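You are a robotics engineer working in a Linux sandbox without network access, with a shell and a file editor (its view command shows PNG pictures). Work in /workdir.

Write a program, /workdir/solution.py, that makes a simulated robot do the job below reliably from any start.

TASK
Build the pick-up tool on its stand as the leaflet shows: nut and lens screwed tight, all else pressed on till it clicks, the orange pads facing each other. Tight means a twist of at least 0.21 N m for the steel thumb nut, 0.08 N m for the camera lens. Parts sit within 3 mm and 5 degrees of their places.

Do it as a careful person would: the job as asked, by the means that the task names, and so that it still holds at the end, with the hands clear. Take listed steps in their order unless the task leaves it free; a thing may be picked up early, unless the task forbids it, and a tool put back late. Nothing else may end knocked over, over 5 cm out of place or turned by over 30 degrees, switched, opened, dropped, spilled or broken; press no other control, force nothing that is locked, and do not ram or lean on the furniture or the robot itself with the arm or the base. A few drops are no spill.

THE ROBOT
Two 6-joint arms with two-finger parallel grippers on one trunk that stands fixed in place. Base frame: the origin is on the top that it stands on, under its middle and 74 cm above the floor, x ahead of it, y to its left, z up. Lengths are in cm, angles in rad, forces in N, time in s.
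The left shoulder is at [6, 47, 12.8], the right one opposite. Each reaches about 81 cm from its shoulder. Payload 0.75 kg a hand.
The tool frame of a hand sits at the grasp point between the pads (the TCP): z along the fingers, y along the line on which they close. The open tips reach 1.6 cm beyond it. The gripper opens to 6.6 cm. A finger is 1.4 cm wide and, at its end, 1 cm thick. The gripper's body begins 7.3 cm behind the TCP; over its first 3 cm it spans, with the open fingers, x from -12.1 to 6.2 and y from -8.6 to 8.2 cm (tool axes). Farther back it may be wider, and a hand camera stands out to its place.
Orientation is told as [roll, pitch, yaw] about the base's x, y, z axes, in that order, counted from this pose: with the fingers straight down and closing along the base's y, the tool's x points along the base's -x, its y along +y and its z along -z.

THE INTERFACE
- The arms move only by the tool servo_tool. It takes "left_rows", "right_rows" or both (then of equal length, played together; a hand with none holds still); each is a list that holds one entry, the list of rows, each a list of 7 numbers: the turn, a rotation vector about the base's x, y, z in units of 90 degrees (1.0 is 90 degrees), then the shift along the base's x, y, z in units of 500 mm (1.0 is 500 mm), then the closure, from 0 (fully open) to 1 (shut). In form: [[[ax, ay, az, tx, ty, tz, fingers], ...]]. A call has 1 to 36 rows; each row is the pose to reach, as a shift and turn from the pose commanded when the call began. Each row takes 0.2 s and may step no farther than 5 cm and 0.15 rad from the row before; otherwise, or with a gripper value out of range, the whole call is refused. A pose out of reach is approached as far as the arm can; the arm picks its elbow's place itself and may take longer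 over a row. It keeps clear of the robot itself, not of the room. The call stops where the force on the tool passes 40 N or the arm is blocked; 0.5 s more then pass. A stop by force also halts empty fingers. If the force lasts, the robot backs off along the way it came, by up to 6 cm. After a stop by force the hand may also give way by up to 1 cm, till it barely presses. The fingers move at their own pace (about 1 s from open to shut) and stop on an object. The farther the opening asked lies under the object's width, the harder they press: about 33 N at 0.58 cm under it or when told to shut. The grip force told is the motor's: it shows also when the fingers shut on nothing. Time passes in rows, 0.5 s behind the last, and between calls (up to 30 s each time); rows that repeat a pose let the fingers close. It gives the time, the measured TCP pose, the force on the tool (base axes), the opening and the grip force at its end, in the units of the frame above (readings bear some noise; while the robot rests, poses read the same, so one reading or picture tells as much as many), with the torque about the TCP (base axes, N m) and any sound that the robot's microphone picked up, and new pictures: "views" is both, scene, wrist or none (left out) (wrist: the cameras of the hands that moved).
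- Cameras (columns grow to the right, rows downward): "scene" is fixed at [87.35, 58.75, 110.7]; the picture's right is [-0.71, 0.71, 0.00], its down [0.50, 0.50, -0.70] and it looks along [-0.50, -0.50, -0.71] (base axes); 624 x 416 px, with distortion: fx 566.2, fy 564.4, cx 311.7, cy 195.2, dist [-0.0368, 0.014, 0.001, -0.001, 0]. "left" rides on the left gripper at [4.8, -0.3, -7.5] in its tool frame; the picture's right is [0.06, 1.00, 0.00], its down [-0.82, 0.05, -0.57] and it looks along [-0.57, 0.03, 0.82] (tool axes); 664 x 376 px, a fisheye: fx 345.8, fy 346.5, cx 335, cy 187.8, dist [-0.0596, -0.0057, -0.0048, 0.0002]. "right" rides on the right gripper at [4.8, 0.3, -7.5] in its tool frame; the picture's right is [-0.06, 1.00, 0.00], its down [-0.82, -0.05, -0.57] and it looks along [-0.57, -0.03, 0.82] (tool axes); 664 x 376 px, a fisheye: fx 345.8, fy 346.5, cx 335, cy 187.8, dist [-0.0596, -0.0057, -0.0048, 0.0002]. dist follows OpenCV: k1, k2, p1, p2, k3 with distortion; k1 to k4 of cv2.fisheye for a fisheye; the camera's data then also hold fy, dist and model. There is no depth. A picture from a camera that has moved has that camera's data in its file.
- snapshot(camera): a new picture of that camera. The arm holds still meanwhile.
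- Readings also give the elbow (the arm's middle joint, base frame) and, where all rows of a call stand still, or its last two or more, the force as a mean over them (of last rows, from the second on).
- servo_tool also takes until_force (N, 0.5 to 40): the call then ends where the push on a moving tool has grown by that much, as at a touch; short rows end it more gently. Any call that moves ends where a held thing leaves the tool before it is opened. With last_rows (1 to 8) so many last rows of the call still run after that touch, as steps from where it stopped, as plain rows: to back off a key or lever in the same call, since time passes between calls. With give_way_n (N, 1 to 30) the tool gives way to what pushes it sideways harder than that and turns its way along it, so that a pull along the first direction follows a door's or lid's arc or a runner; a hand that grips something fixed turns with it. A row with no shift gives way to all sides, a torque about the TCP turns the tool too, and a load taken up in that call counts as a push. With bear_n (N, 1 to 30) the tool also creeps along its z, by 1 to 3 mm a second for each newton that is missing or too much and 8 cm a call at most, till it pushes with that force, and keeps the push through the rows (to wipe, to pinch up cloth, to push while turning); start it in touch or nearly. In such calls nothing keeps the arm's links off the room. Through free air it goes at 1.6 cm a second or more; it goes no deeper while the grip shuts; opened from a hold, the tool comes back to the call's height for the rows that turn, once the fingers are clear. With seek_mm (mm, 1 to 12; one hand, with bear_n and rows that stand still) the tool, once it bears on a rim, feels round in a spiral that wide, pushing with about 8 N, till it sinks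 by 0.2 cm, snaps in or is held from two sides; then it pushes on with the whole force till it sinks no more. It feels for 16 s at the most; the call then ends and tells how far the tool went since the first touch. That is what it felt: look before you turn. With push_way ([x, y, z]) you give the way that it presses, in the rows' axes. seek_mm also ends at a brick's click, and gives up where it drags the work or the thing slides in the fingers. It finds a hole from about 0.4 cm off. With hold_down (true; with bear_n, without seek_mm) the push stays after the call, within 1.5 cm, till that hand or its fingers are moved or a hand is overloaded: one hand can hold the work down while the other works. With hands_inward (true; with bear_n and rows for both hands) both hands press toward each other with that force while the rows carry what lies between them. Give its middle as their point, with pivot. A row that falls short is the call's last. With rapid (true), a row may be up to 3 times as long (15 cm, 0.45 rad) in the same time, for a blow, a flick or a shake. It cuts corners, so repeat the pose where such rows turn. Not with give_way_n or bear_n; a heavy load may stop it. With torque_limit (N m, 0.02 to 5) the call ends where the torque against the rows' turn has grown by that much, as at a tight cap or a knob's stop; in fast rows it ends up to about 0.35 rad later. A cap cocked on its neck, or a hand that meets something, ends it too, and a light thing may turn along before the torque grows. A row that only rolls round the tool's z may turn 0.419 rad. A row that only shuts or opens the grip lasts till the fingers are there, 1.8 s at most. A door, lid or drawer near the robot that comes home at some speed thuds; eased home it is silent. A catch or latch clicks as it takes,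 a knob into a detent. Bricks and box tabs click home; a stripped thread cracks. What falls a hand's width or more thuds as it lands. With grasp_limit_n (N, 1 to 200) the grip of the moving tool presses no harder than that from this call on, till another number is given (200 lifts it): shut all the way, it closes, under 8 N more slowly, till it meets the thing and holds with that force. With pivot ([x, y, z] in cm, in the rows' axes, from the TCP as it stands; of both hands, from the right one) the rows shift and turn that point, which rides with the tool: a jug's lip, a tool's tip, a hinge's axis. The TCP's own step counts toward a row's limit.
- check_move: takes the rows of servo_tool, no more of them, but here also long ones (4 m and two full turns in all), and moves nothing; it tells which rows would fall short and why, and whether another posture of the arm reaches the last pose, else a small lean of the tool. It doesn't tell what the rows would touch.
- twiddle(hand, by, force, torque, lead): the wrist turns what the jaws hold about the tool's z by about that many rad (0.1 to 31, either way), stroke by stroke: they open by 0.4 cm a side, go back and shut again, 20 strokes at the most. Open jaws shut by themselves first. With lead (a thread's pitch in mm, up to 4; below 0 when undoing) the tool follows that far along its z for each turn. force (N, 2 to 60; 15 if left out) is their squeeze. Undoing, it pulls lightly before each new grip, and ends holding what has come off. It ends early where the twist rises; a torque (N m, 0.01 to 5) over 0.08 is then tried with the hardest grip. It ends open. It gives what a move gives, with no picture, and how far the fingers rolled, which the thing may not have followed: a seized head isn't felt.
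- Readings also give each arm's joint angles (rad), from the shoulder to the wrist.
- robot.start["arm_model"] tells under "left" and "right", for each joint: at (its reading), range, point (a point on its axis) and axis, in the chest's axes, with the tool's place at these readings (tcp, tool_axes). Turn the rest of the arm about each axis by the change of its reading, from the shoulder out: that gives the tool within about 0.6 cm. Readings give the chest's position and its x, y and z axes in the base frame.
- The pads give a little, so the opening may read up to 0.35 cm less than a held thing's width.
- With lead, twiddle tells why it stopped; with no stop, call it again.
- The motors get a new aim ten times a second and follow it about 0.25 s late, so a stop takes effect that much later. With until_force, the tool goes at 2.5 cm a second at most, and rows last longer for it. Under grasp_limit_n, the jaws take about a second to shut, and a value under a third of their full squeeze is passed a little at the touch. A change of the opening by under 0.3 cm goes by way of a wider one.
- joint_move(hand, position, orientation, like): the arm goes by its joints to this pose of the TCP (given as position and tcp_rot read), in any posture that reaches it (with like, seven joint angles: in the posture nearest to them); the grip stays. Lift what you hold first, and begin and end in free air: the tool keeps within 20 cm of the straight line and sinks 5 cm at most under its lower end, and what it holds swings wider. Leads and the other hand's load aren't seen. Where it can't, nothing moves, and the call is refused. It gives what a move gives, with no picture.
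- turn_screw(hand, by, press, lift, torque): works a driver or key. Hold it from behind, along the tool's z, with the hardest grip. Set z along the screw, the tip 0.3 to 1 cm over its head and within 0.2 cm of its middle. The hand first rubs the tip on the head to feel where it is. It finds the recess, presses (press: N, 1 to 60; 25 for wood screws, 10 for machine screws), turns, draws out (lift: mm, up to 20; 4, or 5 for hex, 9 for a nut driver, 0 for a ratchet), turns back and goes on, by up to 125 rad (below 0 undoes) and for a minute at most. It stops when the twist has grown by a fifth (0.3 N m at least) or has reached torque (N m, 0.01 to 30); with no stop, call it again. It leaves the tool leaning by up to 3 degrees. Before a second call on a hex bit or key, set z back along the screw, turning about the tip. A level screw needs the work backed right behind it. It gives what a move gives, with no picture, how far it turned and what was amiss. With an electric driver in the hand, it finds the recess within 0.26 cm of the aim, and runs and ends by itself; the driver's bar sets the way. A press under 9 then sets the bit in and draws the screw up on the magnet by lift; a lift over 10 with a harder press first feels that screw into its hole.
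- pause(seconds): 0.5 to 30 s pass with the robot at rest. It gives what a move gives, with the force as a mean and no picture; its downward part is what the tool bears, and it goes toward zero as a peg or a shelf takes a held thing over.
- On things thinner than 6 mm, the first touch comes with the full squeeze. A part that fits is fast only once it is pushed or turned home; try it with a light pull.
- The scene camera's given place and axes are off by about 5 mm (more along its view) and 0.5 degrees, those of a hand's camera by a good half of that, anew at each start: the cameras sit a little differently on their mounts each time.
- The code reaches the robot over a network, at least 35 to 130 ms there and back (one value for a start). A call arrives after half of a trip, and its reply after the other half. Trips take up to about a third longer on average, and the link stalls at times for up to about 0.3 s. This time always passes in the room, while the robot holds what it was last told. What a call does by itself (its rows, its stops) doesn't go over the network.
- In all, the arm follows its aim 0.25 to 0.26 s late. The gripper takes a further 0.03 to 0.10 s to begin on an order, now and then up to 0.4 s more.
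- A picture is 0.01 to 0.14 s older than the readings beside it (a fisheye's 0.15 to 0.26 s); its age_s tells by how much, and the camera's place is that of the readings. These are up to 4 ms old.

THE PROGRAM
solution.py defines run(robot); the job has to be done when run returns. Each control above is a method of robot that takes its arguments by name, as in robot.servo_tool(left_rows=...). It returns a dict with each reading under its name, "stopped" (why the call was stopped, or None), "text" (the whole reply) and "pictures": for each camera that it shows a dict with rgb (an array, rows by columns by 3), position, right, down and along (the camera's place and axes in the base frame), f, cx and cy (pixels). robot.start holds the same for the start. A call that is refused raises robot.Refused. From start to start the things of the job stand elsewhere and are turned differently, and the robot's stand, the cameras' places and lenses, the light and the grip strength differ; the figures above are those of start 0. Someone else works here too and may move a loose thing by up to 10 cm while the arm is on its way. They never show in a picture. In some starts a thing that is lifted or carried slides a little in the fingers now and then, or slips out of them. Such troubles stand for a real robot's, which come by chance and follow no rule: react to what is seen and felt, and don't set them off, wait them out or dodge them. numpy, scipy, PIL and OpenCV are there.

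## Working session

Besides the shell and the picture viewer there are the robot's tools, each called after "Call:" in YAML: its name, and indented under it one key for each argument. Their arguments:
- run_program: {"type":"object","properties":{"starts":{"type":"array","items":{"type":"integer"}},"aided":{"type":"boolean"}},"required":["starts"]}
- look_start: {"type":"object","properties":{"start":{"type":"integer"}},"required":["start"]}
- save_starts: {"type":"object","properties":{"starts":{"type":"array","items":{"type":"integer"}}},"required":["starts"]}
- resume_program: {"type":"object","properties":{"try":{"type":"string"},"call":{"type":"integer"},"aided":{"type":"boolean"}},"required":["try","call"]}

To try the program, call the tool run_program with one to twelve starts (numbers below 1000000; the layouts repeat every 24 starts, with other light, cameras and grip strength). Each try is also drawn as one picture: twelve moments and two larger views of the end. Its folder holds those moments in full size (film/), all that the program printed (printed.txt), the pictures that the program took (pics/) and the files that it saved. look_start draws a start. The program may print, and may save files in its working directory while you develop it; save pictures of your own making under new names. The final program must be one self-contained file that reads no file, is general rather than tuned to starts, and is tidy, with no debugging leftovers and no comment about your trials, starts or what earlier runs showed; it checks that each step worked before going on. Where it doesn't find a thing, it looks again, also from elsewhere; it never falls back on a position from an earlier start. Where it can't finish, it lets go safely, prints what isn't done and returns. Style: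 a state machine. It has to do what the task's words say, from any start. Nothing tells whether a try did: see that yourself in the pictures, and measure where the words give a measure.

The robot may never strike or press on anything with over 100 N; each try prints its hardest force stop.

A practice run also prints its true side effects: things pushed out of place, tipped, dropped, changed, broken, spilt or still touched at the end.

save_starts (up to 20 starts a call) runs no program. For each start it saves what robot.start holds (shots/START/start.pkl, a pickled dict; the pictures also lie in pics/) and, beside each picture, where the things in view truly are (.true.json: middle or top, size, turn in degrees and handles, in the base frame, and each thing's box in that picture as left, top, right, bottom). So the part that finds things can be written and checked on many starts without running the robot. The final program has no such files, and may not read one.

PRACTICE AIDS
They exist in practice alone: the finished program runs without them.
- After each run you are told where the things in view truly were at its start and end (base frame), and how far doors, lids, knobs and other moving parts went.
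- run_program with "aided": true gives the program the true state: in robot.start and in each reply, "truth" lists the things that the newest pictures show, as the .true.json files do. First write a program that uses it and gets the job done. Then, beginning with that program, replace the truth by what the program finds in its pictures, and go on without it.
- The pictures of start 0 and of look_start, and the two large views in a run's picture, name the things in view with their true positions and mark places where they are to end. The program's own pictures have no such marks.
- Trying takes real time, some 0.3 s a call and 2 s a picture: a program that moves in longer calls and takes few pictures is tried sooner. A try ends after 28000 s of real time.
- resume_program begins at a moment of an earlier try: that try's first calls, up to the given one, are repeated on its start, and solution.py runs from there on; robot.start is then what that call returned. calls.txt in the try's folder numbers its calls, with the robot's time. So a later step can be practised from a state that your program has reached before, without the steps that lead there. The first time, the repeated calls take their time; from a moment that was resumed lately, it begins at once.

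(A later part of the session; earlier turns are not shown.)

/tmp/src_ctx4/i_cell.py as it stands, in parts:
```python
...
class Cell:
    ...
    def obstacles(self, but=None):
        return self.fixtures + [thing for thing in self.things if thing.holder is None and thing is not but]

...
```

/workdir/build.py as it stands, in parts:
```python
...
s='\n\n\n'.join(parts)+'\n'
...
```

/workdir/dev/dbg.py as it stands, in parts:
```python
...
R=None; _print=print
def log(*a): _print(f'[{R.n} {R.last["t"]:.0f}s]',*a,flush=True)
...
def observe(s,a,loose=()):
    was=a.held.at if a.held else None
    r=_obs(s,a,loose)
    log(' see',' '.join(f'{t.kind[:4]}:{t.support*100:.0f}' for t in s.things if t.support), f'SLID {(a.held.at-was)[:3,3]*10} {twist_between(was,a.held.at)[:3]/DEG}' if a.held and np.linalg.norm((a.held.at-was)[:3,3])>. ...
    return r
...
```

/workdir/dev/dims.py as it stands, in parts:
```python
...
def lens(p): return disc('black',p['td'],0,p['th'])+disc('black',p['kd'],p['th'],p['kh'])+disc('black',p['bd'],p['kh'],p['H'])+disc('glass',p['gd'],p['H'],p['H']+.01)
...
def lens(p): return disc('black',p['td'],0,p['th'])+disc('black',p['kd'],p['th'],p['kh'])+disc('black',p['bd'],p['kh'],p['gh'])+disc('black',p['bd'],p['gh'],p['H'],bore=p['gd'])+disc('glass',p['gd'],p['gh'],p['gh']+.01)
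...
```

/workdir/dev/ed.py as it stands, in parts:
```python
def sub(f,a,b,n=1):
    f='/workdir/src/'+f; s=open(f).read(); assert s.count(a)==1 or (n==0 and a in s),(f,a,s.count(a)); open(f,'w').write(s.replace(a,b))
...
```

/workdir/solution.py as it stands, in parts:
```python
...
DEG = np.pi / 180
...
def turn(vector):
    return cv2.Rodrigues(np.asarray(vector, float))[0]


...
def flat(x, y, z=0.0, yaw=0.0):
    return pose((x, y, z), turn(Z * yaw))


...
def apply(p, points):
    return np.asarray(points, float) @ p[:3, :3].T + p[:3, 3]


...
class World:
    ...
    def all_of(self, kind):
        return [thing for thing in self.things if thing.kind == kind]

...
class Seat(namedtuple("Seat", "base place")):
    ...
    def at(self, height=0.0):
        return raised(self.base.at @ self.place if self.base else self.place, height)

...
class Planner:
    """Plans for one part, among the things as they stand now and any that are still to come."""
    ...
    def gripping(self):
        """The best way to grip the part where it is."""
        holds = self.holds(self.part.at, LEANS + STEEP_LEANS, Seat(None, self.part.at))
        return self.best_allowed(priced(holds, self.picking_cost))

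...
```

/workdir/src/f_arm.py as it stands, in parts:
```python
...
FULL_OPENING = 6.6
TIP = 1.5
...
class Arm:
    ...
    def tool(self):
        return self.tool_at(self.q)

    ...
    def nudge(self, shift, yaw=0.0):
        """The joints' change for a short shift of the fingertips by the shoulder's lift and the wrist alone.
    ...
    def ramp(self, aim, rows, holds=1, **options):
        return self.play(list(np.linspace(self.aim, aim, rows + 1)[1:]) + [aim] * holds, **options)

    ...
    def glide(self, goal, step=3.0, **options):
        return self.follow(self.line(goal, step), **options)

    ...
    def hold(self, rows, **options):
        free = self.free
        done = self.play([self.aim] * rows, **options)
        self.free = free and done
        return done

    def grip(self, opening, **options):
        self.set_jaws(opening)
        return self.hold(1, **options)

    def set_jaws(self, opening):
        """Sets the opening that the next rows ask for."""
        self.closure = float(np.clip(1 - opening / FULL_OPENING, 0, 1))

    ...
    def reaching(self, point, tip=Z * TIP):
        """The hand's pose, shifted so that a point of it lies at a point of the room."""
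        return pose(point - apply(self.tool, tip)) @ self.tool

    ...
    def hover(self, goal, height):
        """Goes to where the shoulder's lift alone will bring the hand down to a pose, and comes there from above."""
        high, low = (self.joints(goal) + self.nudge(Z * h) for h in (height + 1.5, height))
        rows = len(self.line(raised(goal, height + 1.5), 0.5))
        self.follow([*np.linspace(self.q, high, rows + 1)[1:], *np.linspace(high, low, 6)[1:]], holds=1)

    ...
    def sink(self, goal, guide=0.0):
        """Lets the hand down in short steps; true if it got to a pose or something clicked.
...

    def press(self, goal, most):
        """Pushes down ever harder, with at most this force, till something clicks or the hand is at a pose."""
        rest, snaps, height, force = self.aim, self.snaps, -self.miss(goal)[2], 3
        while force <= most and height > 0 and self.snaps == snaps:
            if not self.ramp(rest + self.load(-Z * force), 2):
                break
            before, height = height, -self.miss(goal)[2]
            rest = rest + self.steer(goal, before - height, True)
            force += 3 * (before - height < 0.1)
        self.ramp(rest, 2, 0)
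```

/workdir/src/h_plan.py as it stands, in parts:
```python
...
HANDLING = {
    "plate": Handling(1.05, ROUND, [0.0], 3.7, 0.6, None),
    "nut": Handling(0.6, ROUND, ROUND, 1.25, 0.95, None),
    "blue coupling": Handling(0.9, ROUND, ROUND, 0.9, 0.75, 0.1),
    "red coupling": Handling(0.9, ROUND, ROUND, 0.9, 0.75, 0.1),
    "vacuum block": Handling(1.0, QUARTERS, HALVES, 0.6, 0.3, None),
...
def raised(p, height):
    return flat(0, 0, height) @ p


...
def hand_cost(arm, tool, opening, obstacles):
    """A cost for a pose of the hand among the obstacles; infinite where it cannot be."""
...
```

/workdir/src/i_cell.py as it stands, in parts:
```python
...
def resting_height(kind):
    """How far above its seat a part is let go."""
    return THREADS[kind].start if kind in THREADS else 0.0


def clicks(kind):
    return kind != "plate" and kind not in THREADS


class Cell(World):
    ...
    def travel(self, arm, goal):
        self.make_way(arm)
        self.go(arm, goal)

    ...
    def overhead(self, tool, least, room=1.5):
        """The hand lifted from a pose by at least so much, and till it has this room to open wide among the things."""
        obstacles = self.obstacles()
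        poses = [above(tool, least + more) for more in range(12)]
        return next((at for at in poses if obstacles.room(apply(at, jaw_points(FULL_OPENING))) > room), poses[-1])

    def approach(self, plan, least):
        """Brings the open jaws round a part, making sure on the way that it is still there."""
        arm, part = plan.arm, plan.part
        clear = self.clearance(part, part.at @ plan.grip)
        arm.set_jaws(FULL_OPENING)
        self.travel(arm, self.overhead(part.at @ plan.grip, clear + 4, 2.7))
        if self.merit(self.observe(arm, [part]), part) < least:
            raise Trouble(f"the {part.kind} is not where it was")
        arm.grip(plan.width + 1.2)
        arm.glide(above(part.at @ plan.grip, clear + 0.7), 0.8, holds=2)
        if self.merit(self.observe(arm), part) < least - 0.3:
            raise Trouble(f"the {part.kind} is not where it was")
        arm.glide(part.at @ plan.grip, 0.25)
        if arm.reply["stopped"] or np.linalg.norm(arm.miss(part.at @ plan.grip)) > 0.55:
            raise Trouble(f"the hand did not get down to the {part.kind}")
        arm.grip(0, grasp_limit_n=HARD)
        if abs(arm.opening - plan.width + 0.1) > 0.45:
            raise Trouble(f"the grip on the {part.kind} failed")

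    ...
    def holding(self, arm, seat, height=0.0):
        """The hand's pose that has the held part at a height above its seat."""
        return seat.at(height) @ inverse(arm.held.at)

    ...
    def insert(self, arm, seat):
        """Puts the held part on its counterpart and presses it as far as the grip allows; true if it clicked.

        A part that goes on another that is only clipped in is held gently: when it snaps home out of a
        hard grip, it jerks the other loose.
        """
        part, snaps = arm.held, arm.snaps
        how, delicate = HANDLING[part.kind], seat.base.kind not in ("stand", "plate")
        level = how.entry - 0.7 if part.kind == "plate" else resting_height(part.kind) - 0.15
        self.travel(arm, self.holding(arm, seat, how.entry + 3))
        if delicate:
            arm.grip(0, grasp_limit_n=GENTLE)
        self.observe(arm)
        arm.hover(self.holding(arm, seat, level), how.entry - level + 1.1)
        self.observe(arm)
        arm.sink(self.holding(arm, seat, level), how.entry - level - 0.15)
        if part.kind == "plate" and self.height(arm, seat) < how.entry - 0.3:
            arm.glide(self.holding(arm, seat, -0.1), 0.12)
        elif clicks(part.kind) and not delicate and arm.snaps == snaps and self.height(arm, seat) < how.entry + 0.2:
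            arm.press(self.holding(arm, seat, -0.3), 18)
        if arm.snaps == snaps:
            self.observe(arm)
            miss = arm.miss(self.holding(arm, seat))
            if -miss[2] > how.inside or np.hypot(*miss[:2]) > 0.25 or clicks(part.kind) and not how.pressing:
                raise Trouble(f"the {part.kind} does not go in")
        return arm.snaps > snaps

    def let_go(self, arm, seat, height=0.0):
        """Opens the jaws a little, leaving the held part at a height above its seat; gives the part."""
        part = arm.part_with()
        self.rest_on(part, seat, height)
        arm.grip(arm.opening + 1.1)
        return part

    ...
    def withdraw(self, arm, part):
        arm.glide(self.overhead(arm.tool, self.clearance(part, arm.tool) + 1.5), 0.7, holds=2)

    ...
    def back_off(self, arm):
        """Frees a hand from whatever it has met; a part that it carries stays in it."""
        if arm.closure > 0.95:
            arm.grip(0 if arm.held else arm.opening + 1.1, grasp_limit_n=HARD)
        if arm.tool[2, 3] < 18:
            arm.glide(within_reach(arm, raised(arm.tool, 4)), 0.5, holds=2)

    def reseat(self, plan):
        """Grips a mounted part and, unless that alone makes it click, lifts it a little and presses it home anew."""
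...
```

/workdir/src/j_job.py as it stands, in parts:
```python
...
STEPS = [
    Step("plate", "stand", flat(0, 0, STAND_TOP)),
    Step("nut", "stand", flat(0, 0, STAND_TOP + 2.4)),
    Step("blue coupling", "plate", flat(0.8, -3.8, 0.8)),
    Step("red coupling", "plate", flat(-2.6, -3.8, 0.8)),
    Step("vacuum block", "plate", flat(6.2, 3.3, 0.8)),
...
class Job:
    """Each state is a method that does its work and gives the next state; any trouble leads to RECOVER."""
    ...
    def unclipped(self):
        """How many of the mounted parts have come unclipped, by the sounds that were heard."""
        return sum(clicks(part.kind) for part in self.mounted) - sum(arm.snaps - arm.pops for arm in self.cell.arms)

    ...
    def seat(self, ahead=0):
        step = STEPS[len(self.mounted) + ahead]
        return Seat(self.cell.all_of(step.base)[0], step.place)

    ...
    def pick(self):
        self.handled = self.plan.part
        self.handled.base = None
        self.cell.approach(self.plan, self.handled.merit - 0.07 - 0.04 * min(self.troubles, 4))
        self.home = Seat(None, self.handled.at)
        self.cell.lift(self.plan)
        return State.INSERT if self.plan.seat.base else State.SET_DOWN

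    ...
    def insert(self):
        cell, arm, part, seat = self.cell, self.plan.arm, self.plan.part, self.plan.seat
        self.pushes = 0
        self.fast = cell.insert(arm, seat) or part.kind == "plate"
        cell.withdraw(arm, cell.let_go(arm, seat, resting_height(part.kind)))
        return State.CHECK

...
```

View /workdir/v/m.png

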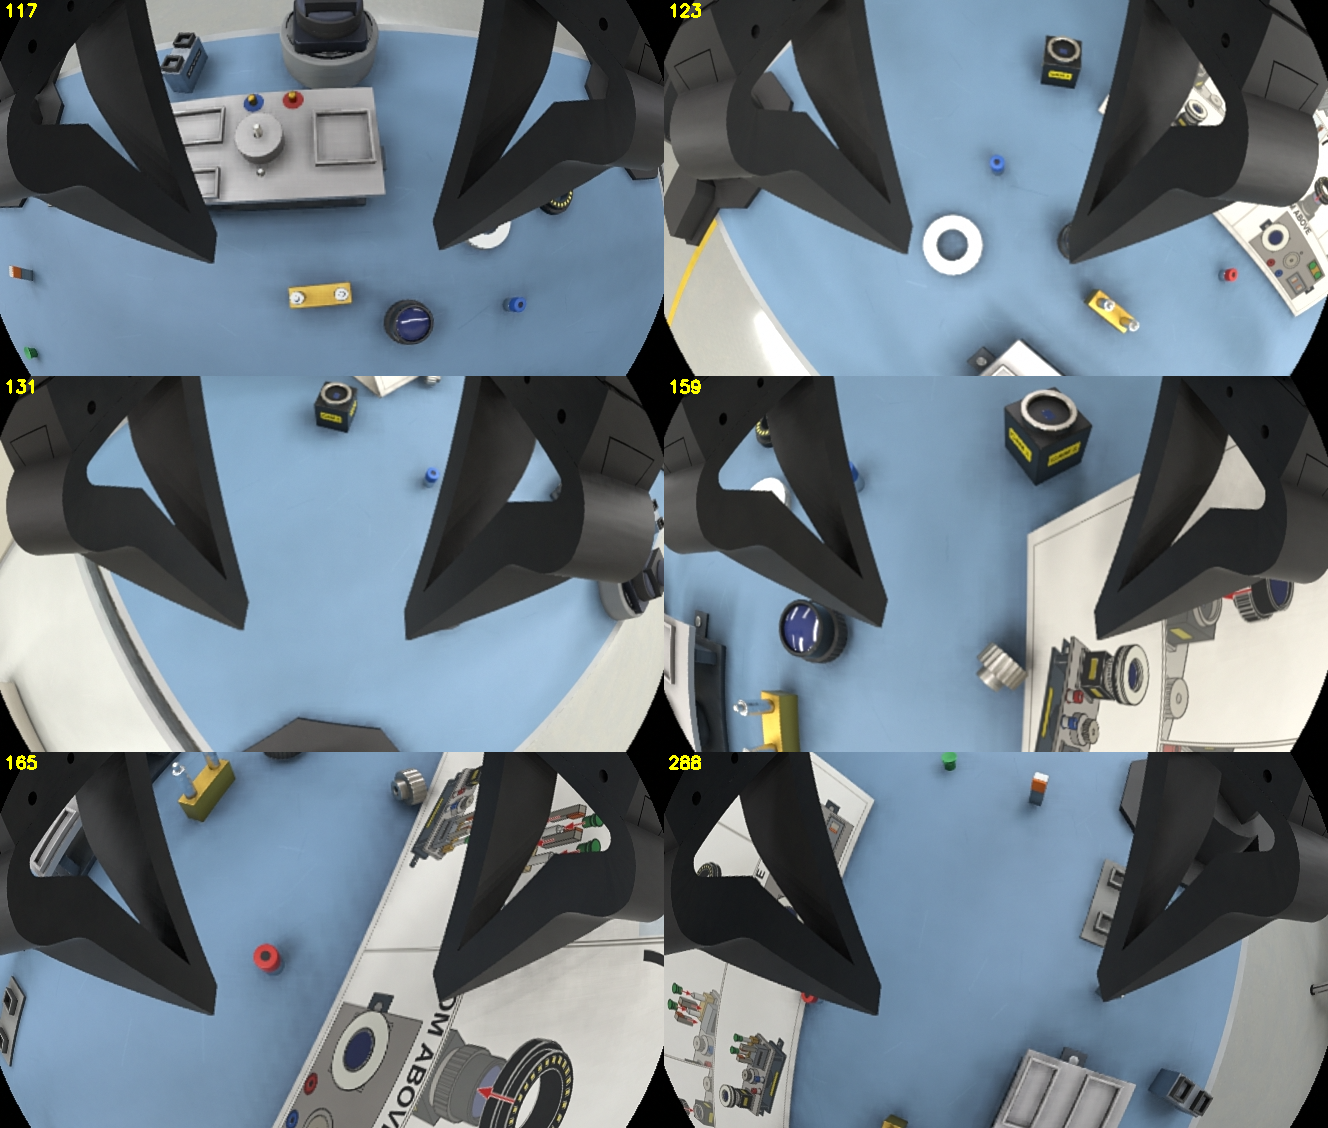

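```bash
cd /workdir; cat src/b_shape.py src/c_view.py; cat dev/u8.py
```

```text
# ----------------------------------------------------------------------------------------
# Solid models made of boxes and upright round pieces
# ----------------------------------------------------------------------------------------


def box(material, size_x, size_y, z0, z1, x=0.0, y=0.0):
    return [(material, False, x, y, z0, z1, size_x / 2, size_y / 2)]


def disc(material, diameter, z0, z1, x=0.0, y=0.0, bore=0.0):
    return [(material, True, x, y, z0, z1, diameter / 2, bore / 2)]


def rim(material, size_x, size_y, wall, z0, z1, x=0.0, y=0.0):
    pieces = []
    for side in (-1, 1):
        pieces += box(material, size_x, wall, z0, z1, x, y + side * (size_y - wall) / 2)
        pieces += box(material, wall, size_y - 2 * wall, z0, z1, x + side * (size_x - wall) / 2, y)
    return pieces


class Shape:
    """Pieces that rays can be cast at, and whose edges can be listed for a point of view."""

    def __init__(self, pieces, step=0.2):
        self.pieces = pieces
        self.material = np.array([MATERIALS.index(p[0]) for p in pieces])
        self.round = np.array([p[1] for p in pieces])
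        self.x, self.y, self.z0, self.z1, self.a, self.b = np.array([p[2:] for p in pieces], float).T
        half_y = np.where(self.round, self.a, self.b)
        self.lows = np.c_[self.x - self.a, self.y - half_y, self.z0]
        self.highs = np.c_[self.x + self.a, self.y + half_y, self.z1]
        self.low, self.high = self.lows.min(0), self.highs.max(0)
        self.radius = np.hypot(*np.maximum(-self.low, self.high)[:2])
        self.corners = np.stack(np.meshgrid(*np.c_[self.low, self.high]), -1).reshape(-1, 3)
        self.hull = np.stack(np.meshgrid(*(spaced(*ends, 2) for ends in np.c_[self.low, self.high])), -1).reshape(-1, 3)
        volumes = (self.highs - self.lows).prod(1)
        self.middle = volumes @ (self.lows + self.highs) / 2 / volumes.sum()
        sides = self.high - self.low
        self.girth = np.sqrt((sides[0] * sides[1] + 0.4 * sides[2] * sides[:2].mean()) / np.pi)
        self.tipping = np.arctan2(min(self.a[0], half_y[0]), self.middle[2])
        self.step = step
        self.fixed_edges = [edge for i in range(len(pieces)) for edge in self._edges(i)]

    def _line(self, start, end):
        n = max(1, round(np.linalg.norm(end - start) / self.step))
        share = (np.arange(n)[:, None] + 0.5) / n
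        return np.c_[start + share * (end - start), np.tile(unit(end - start), (n, 1))]

    def _edges(self, i):
        """Rows of a point and the edge's direction there."""
        low, high = self.lows[i], self.highs[i]
        if self.round[i]:
            for radius in (r for r in (self.a[i], self.b[i]) if r > 0):
                n = max(10, round(2 * np.pi * radius / self.step))
                c, s = np.cos(np.arange(n) * 2 * np.pi / n), np.sin(np.arange(n) * 2 * np.pi / n)
                for z in [high[2]] + [low[2]] * bool(high[2] - low[2] > 0.05):
                    yield np.c_[self.x[i] + radius * c, self.y[i] + radius * s, 0 * c + z, -s, c, 0 * c]
            return
        ends = [{high[k]} if high[k] - low[k] < 0.05 else {low[k], high[k]} for k in range(3)]
        for k in range(3):
            for u in ends[(k + 1) % 3] if len(ends[k]) > 1 else ():
                for v in ends[(k + 2) % 3]:
                    yield self._line(np.roll([low[k], u, v], k), np.roll([high[k], u, v], k))

    def edges(self, eye):
        rows = list(self.fixed_edges)
        for i in np.flatnonzero(self.round & (self.z1 - self.z0 > 0.15)):
            away = eye[:2] - (self.x[i], self.y[i])
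            if np.hypot(*away) > self.a[i] * 1.01:
                for side in (-1, 1):
                    angle = np.arctan2(away[1], away[0]) + side * np.arccos(self.a[i] / np.hypot(*away))
                    foot = np.array([self.x[i] + self.a[i] * np.cos(angle),
                                     self.y[i] + self.a[i] * np.sin(angle), self.z0[i]])
                    rows.append(self._line(foot, foot + Z * (self.z1[i] - self.z0[i])))
        rows = np.vstack(rows)
        return rows[:, :3], rows[:, 3:]

    def cast(self, eye, rays):
        """For each ray: how many of its lengths away it hits, which piece, and which face (2 is level)."""
        rays = np.where(np.abs(rays) < 1e-9, 1e-9, rays).T.astype(np.float32, order="C")
        t0, t1 = ((ends - eye).T.astype(np.float32)[..., None] / rays[:, None] for ends in (self.lows, self.highs))
        near, far = np.minimum(t0, t1), np.maximum(t0, t1)
        enter, leave = near.max(0), far.min(0)
        k = self.round
        if k.any():
            offset = (eye[:2] - np.c_[self.x[k], self.y[k]]).astype(np.float32)
            square = rays[0] ** 2 + rays[1] ** 2
            middle = -(offset @ rays[:2]) / square
            miss = (offset[:, :1] * rays[1] - offset[:, 1:] * rays[0]) ** 2 / square
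            outer, inner = (np.sqrt(np.maximum(np.float32(r[k, None] ** 2) - miss, 0) / square) for r in (self.a, self.b))
            start = np.maximum(near[2, k], middle - outer)
            enter[k] = np.where(np.abs(start - middle) < inner, middle + inner, start)
            leave[k] = np.minimum(far[2, k], middle + outer)
        enter[(enter >= leave) | (enter < 0)] = np.inf
        piece, each = enter.argmin(0), np.arange(rays.shape[1])
        reach = enter[piece, each]
        return reach, piece, np.where(reach == near[2, piece, each], 2, ~k[piece] & (reach == near[1, piece, each]))

    def lowest(self, rotation):
        """The height of the lowest point when the shape is turned so."""
        up, half = rotation[2], (self.highs - self.lows) / 2
        across = np.where(self.round, self.a * np.hypot(*up[:2]), half[:, :2] @ np.abs(up[:2]))
        return ((self.lows + half) @ up - half[:, 2] * abs(up[2]) - across).min()

    def distance(self, points, stretch=1):
        """How far each point is from the shape, taken as reaching down to the bench; heights count stretched."""
        dx, dy = np.abs(points[:, :1] - self.x), np.abs(points[:, 1:2] - self.y)
        ex, ey = dx - self.a, dy - self.b
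        beside = np.where(self.round, np.hypot(dx, dy) - self.a,
                          np.hypot(np.maximum(ex, 0), np.maximum(ey, 0)) + np.minimum(np.maximum(ex, ey), 0))
        above = (points[:, 2:] - self.z1) * stretch
        return (np.hypot(np.maximum(beside, 0), np.maximum(above, 0)) + np.minimum(np.maximum(beside, above), 0)).min(1)
# ----------------------------------------------------------------------------------------
# Pictures, and fitting a model's edges to them
# ----------------------------------------------------------------------------------------


class Lens:
    """The fisheye model of a hand's camera."""

    def __init__(self, picture):
        self.focal = np.array([picture["f"], picture["fy"]], float)
        self.centre = np.array([picture["cx"], picture["cy"]], float)
        self.dist = np.array(picture["dist"], float)
        self.height, self.width = picture["rgb"].shape[:2]
        self.angles = np.linspace(0, 1.25, 600)
        self.radii = self._radius(self.angles)
        self.grid = np.dstack(np.meshgrid(np.arange(self.width), np.arange(self.height))).astype(float)
        self.grid_rays = self.rays(self.grid)

    def _radius(self, angle):
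        s = angle * angle
        k = self.dist
        return angle * (1 + s * (k[0] + s * (k[1] + s * (k[2] + s * k[3]))))

    def project(self, points):
        r = np.hypot(points[..., 0], points[..., 1]) + 1e-12
        scale = self._radius(np.minimum(np.arctan2(r, points[..., 2]), 1.4)) / r
        return points[..., :2] * scale[..., None] * self.focal + self.centre

    def rays(self, pixels):
        d = (np.asarray(pixels, float) - self.centre) / self.focal
        r = np.hypot(d[..., 0], d[..., 1]) + 1e-12
        angle = np.interp(r, self.radii, self.angles)
        return np.concatenate([d * (np.sin(angle) / r)[..., None], np.cos(angle)[..., None]], -1)


def sample(image, pixels, how=cv2.INTER_LINEAR):
    """The image's values at an array of pixel positions; zero outside it."""
    rows = np.asarray(pixels, np.float32).reshape(-1, 2)
    padded = np.zeros((-(-max(len(rows), 1) // 256) * 256, 2), np.float32)
    padded[:len(rows)] = rows
    values = cv2.remap(image, padded.reshape(-1, 256, 2), None, how)
    return values.reshape(len(padded), -1)[:len(rows)].reshape(np.shape(pixels)[:-1] + image.shape[2:])


class View:
    """One picture of a hand's camera, with its colours scaled so that the bench has a set colour."""

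    FINGER = [[(0.55, -0.03, 1.65), (-0.6, -0.03, 1.65), (0.55, 0.15, 1.65), (-0.9, -0.03, -6.5),
               (0.9, 3.3, -3.8), (0.9, 3.3, -7.0), (1.3, 0.0, -7.0)],
              [(1.3, 0.7, -3.6), (2.0, 0.7, -3.9), (2.9, 0.7, -5.2), (1.3, 3.2, -3.6), (2.0, 2.6, -3.9),
               (2.9, 2.3, -5.2), (2.9, 0.1, -7.4), (2.9, 4.0, -7.4), (0.9, 0.0, -6.0)]]

    def __init__(self, picture, lens, mount, opening):
        self.lens = lens
        self.clear = self._clear_part(mount, opening)
        rgb = picture["rgb"].astype(np.float32)
        some = rgb[::4, ::4][self.clear[::4, ::4] > 0]
        bluish = some[(some[:, 2] > 1.12 * some[:, 0] + 4) & (some[:, 1] > some[:, 0]) & (some[:, 1] > 70)]
        bench = np.median(bluish if len(bluish) > 200 else some, axis=0)
        self.image = rgb * (TABLE_COLOUR / bench).astype(np.float32)
        smooth = cv2.GaussianBlur(self.image, (0, 0), 0.6)
        self.slope_x = cv2.Scharr(smooth, cv2.CV_32F, 1, 0, scale=1 / 32)
        self.slope_y = cv2.Scharr(smooth, cv2.CV_32F, 0, 1, scale=1 / 32)

    def _clear_part(self, mount, opening):
        """The part of the picture that neither the fingers nor the lens's rim hide."""
        lens = self.lens
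        clear = (lens.grid_rays[..., 2] > np.cos(1.03)).astype(np.uint8)
        share = np.linspace(0, 1, 8)[:, None, None, None]
        for side in (-1, 1):
            for corners in self.FINGER:
                corners = apply(inverse(mount), (np.array(corners) + (0, opening / 2, 0)) * (1, side, 1))
                pixels = lens.project(corners[:, None] * share + corners * (1 - share)).reshape(-1, 2)
                cv2.fillConvexPoly(clear, cv2.convexHull(pixels.round().astype(np.int32)), 0)
        return cv2.erode(clear, np.ones((7, 7), np.uint8), borderValue=0)


class Outline:
    """The edge points of a shape that a view can see, with the colour step expected across each."""

    def __init__(self, view, shape, seen_at, hiders=(), on_table=False):
        lens = view.lens
        back = inverse(seen_at)
        eye = back[:3, 3]
        points, along = shape.edges(eye)
        local = apply(seen_at, points)
        pixels = lens.project(local)
        keep = sample(view.clear, pixels, cv2.INTER_NEAREST) > 0
        points, along, local, pixels = points[keep], along[keep], local[keep], pixels[keep]
        distance = np.linalg.norm(local, axis=1)
        keep = shape.cast(eye, unit(points - eye))[0] > distance - 0.08
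        stretch = lens.project(local + 0.01 * along @ seen_at[:3, :3].T) - pixels
        normals = unit(stretch)[:, ::-1] * (1, -1)
        sides, depths = [], []
        for side in (-1, 1):
            reach, piece, face = shape.cast(eye, lens.rays(pixels + side * 1.2 * normals) @ seen_at[:3, :3])
            sides.append(np.where(np.isfinite(reach), shape.material[piece] * 3 + face, -1))
            depths.append(np.minimum(reach, 1e3))
            for other, other_at in hiders:
                rays = lens.rays(pixels + side * 3 * normals) @ other_at[:3, :3]
                keep &= other.cast(inverse(other_at)[:3, 3], rays)[0] > distance
        keep &= (sides[0] != sides[1]) | (np.abs(depths[0] - depths[1]) > 1)
        colours = [np.where((s < 0)[:, None], TABLE_COLOUR, FACE_COLOURS[s // 3, 1 * (s % 3 == 2)]) for s in sides]
        known = (sides[0] // 3 != sides[1] // 3) & (on_table | (np.minimum(*sides) >= 0))
        contrast = (colours[1] - colours[0]) * known[:, None]
        self.contrast = (unit(contrast) * (np.linalg.norm(contrast, axis=1, keepdims=True) > 60))[keep]
        self.weight = np.minimum(np.linalg.norm(stretch, axis=1) * 100 * shape.step / 4, 1)[keep]
        self.points, self.pixels, self.normals = points[keep], pixels[keep], normals[keep]

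    def strength(self, view, shifts):
        """How strong a matching edge the picture has at each point, for each shift of the points."""
        at = self.pixels[:, None] + shifts
        slope = (sample(view.slope_x, at) * self.normals[:, :1, None]
                 + sample(view.slope_y, at) * self.normals[:, 1:, None])
        size = np.linalg.norm(slope, axis=2)
        agree = np.einsum("nsc,nc->ns", slope, self.contrast) / (size + 1e-6)
        agree = np.where(self.contrast.any(1)[:, None], np.clip(0.6 + agree, 0.1, 1), 1)
        return size * agree * (sample(view.clear, at, cv2.INTER_NEAREST) > 0)


def pixel_jacobian(lens, seen_at, points):
    """How the points' pixels move with a twist of the shape."""
    local = apply(seen_at, points)
    pixels = lens.project(local)
    by_shift = np.stack([(lens.project(local + 1e-4 * seen_at[:3, k]) - pixels) / 1e-4 for k in range(3)], 2)
    return np.concatenate([np.cross(points[:, None], by_shift), by_shift], 2)


class Fit:
    """A shape's pose in a camera's frame, refined on the picture's edges from a guess with a covariance."""

    NOISE = 1.2

    def __init__(self, view, shape, guess, doubt, search=0, hiders=(), on_table=False, start=None):
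        self.view, self.guess, self.prior = view, guess, np.linalg.inv(doubt)
        self.seen_at = guess if start is None else start
        self.information, self.pull, self.support, self.count = np.zeros((6, 6)), np.zeros(6), 0.0, 0.0
        for stage, widths in enumerate([()] * bool(search) + [(4, 3, 2.5, 2), (2, 1.5, 1.2, 1), (1, 0.8, 0.7, 0.7)]):
            self.outline = Outline(view, shape, self.seen_at, hiders, on_table)
            if len(self.outline.points) < 8:
                self.support = 0.0
                return
            if widths:
                self._refine(widths)
            else:
                self._search(search)
        self.doubt = np.linalg.inv(self.prior + self.information)

    def _search(self, reach):
        """Slides the whole outline over the picture and takes the best place."""
        outline = self.outline
        steps = np.arange(-reach, reach + 0.1, 1.5)
        shifts = np.dstack(np.meshgrid(steps, steps)).reshape(-1, 2)
        few = np.linspace(0, len(outline.points) - 1, min(160, len(outline.points))).astype(int)
        for name in ("points", "pixels", "normals", "contrast", "weight"):
            setattr(outline, name, getattr(outline, name)[few])
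        strength = outline.strength(self.view, shifts)
        score = outline.weight @ (strength / (strength + 8))
        best = shifts[np.argmax(score * (1 - 0.15 * (shifts ** 2).sum(1) / reach ** 2))]
        jacobian = pixel_jacobian(self.view.lens, self.seen_at, outline.points).reshape(-1, 6) / np.sqrt(len(few))
        wanted = np.tile(best, len(few)) / np.sqrt(len(few))
        step = np.linalg.solve(jacobian.T @ jacobian + self.prior, jacobian.T @ wanted)
        self.seen_at = moved(self.seen_at, step)

    def _refine(self, widths):
        outline, lens = self.outline, self.view.lens
        offsets = np.arange(-2.5 * widths[0] - 1, 2.5 * widths[0] + 1.1, 0.5)
        profile = outline.strength(self.view, outline.normals[:, None] * offsets[:, None])
        before, here, after = profile[:, :-2], profile[:, 1:-1], profile[:, 2:]
        peak = (here > before) & (here >= after) & (here > 1.5)
        place = offsets[1:-1] + 0.25 * (before - after) / np.minimum(before - 2 * here + after, -1e-6) * peak
        worth = peak * here ** 2 / (here ** 2 + 6.0 ** 2)
        for width in widths:
            jacobian = np.einsum("nk,nkj->nj", outline.normals, pixel_jacobian(lens, self.seen_at, outline.points))
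            now = ((lens.project(apply(self.seen_at, outline.points)) - outline.pixels) * outline.normals).sum(1)
            miss = place - now[:, None]
            belief = worth * np.exp(-0.5 * (miss / width) ** 2)
            total = belief.sum(1) + 1e-9
            weight = outline.weight * total / (total + 0.25)
            residual = (belief * miss).sum(1) / total
            scaled = jacobian.T * weight / max(self.NOISE, width) ** 2
            self.information = scaled @ jacobian
            step = np.linalg.solve(self.information + self.prior,
                                   scaled @ residual + self.prior @ twist_between(self.seen_at, self.guess))
            self.pull = scaled @ residual - self.information @ step
            self.seen_at = moved(self.seen_at, step)
        self.count = outline.weight.sum()
        self.support = outline.weight @ belief.max(1) / self.count
exec(open('/workdir/dev/load.py').read())
cv2.setNumThreads(1)
run,kind,x,y=sys.argv[1],sys.argv[2],float(sys.argv[3]),float(sys.argv[4])
j=job_of(run,0); W=j.cell; C=calls(run); ims=[]
for t in W.all_of(kind):
    if np.hypot(t.at[0,3]-x,t.at[1,3]-y)<3: W.drop(t)
sh=SHAPES[kind]; at=flat(x,y)
print('inland',W.surroundings.room(at[None,:3,3]))
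for c in C:
    if c[1]=='snapshot':
        s=shot_of(W,C,c[0]); sa=inverse(s.camera())@at
        if in_view(s.view,sh,sa)>.7:
            sc=W.scan(s); px=s.view.lens.project(apply(sa,sh.middle)); t0=time.time()
            bl=[(int(np.linalg.norm(p-px)),r) for p,r in sc.blobs() if np.linalg.norm(p-px)<25]
            print(c[0],'ray',round(unit(at[:3,3]-s.camera()[:3,3])[2],2),'blobs',bl,'settle',round(float(sc.settle(sh,resting_poses(kind)[0],px,5)[0]),2),'weigh',round(float(sc.weigh(sh,at,resting_doubt(at,1.5,8,.5,.2))[0]),2),[(round(float(g[0]),2),g[2][:2,3].round()) for g in sc.guesses([kind],.8)],round(time.time()-t0,1))
            ims.append(draw(s.view,[(sh,sa)],size=260))
cv2.imwrite('v/m.png',np.hstack(ims[:6]))
```

```bash
cd /workdir; cat dev/ed.py; python3 - <<'E'
exec(open('/workdir/dev/ed.py').read())
sub('i_cell.py','''    def approach(self, plan, least):''','''    def preview(self, plan):
        """Sights a seat with the empty hand, from where it will later hold a part that hides the seat."""
        plan.arm.set_jaws(FULL_OPENING)
        for height in (6, 2):
            self.travel(plan.arm, plan.seat.at(HANDLING[plan.part.kind].entry + height) @ plan.grip)
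            self.observe(plan.arm)

    def approach(self, plan, least):''')
sub('i_cell.py','''            arm.glide(self.holding(arm, seat, -0.1), 0.12)
''','''            arm.glide(self.holding(arm, seat), 0.12)
            arm.sink(self.holding(arm, seat, 0.1), how.entry)
''')
sub('h_plan.py','''3.7, 0.6, None)''','''3.7, 0.8, None)''')
sub('j_job.py','''        self.handled.base = None
''','''        self.handled.base = None
        if self.handled.kind == "plate" and self.plan.seat.base:
            self.cell.preview(self.plan)
''')
sub('j_job.py','''        self.pushes = 0
        self.fast = cell.insert(arm, seat) or part.kind == "plate"
        cell.withdraw(arm, cell.let_go(arm, seat, resting_height(part.kind)))
''','''        self.pushes, snaps = 0, arm.snaps
        cell.insert(arm, seat)
        cell.withdraw(arm, cell.let_go(arm, seat, resting_height(part.kind)))
        self.fast = part.kind == "plate" or clicks(part.kind) and arm.snaps > snaps
''')
sub('i_cell.py','''presses it as far as the grip allows; true if it clicked.''','''presses it as far as the grip allows.''')
sub('i_cell.py','''does not go in")
        return arm.snaps > snaps
''','''does not go in")
''')
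sub('f_arm.py','''    def press(self, goal, most):''','''    def rise(self, height):
        """Takes the fingertips straight off what they press on, without dragging it sideways."""
        self.ramp(self.aim + self.nudge(Z * height), int(height / 0.3), 0)

    def press(self, goal, most):''')
E
cat > dev/z1.py <<'E'
STEPS[:]=[STEPS[i] for i in (0,1,6,7)]
Job.rescue=lambda s:None
def st(a): return f"lag{((a.aim-a.q)*1e3).round()} F{a.reply[a.side+'_wrist_force']}"
def experiment(job):
    c=job.cell; cam,lens=c.all_of('camera')[0],c.all_of('lens')[0]
    plan=Planner(c,cam).gripping(); a=plan.arm; rng=np.random.default_rng(int(R.start['left_position'][0]*100))
    def net(): return sum(x.snaps-x.pops for x in c.arms)
    good=net()
    def over(spin=0):
        a.set_jaws(FULL_OPENING); c.travel(a,raised(cam.at@flat(0,0,0,spin)@plan.grip,9)); c.observe(a)
    def contact(opening,point):
        a.grip(opening); goal=a.reaching(point,(0.25,0,TIP)); a.hover(goal,1.0); a.sink(raised(goal,-0.5),0.5); return goal
    def top(): return apply(lens.at,Z*3.6)
    def mend():
        if net()>=good: return
        over(); g=contact(2.2,top()); a.press(raised(g,-2),30); log('RES via lens',net()>=good,st(a)); a.rise(2.5); a.hold(2)
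        if net()>=good: log('RES via lens kept'); return
        for spin in (np.pi/4,-np.pi/4):
            if hand_cost(a,cam.at@flat(0,0,2,spin)@plan.grip,4.5,c.obstacles(cam))<30 or spin<0: break
        over(spin); a.grip(4.5); a.glide(a.reaching(apply(cam.at,Z*6.4),(0.25,0,TIP)),0.4,holds=2); g=contact(4.5,apply(cam.at,Z*4.42)); r=net()>=good
        if not r: a.press(raised(g,-2),21)
        log('RES corners',r,net()>=good,st(a)); a.rise(2.5); a.glide(raised(a.tool,4),.7)
        for _ in range(3):
            if net()<good: log('RES grip',c.reseat(plan),net()>=good)
    def t_press(most,how):
        over(); g=contact(2.2,top()); p0=net()<good
        if most: a.press(raised(g,-2),most)
        p1=net()<good; s=st(a)
        if how=='rise': a.rise(2.5); a.hold(2)
        else: a.glide(c.overhead(g,2),0.7); a.hold(2)
        log('TEST press',most,how,'pop: sink',p0,'press',p1,'end',net()<good,s)
    def t_drag(ang):
        over(); g=contact(2.2,top()); rest=a.aim; d=turn(Z*ang)@X; k=0; t0=a.tool
        while k<10 and net()>=good:
            k+=1; a.ramp(rest+a.nudge(d*0.1*k),2,0)
        log('TEST drag',round(ang/DEG),'pop',net()<good,'at',k,'moved',((a.tool-t0)[:3,3]*10).round(1),st(a)); a.ramp(rest,4); a.rise(2.5); a.hold(2)
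    def t_side(sign):
        over(); a.grip(4.3); a.glide(a.reaching(apply(lens.at,Z*2.5),(0.25,0,TIP)),0.3,holds=2); rest=a.aim; d=a.tool[:3,1]*sign*(1,1,0); k=0; t0=a.tool; tr=[]
        while k<18 and net()>=good:
            k+=1; a.ramp(rest+a.nudge(d*0.1*k),2,0); tr.append(round(float((a.tool-t0)[:3,3]@d*10),1))
        log('TEST side',sign,'pop',net()<good,'at',k,tr,st(a)); a.ramp(rest,4); a.glide(raised(a.tool,4),.7)
    T=[(t_press,15,'rise'),(t_press,15,'glide'),(t_press,33,'rise'),(t_drag,rng.integers(4)*np.pi/2),(t_side,1),(t_press,15,'rise'),(t_press,15,'glide'),(t_drag,rng.integers(4)*np.pi/2)]
    for f,*args in T:
        try:
            f(*args); mend()
        except Trouble as e: log('Trouble',e); c.back_off(a)
        if net()<good: log('Not mended'); break
_park=Job.park
def park(s):
    if len(s.mounted)==len(STEPS) and s.unclipped()<=0 and not hasattr(s,'done'): s.done=1; experiment(s)
    return _park(s)
Job.park=park
E
python3 build.py dev/wrap.py dev/dbg.py dev/quiet.py dev/z1.py; python3 -c "import ast;ast.parse(open('/workdir/solution.py').read())"
```

```text
def sub(f,a,b,n=1):
    f='/workdir/src/'+f; s=open(f).read(); assert s.count(a)==1 or (n==0 and a in s),(f,a,s.count(a)); open(f,'w').write(s.replace(a,b))
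def span(f,a,b,new):
    """replace from the start of a up to (not including) b; b=None: to the end"""
    f='/workdir/src/'+f; s=open(f).read(); assert s.count(a)==1,(f,a,s.count(a)); i=s.index(a); j=len(s) if b is None else s.index(b,i); open(f,'w').write(s[:i]+new+s[j:])
2474 lines
```

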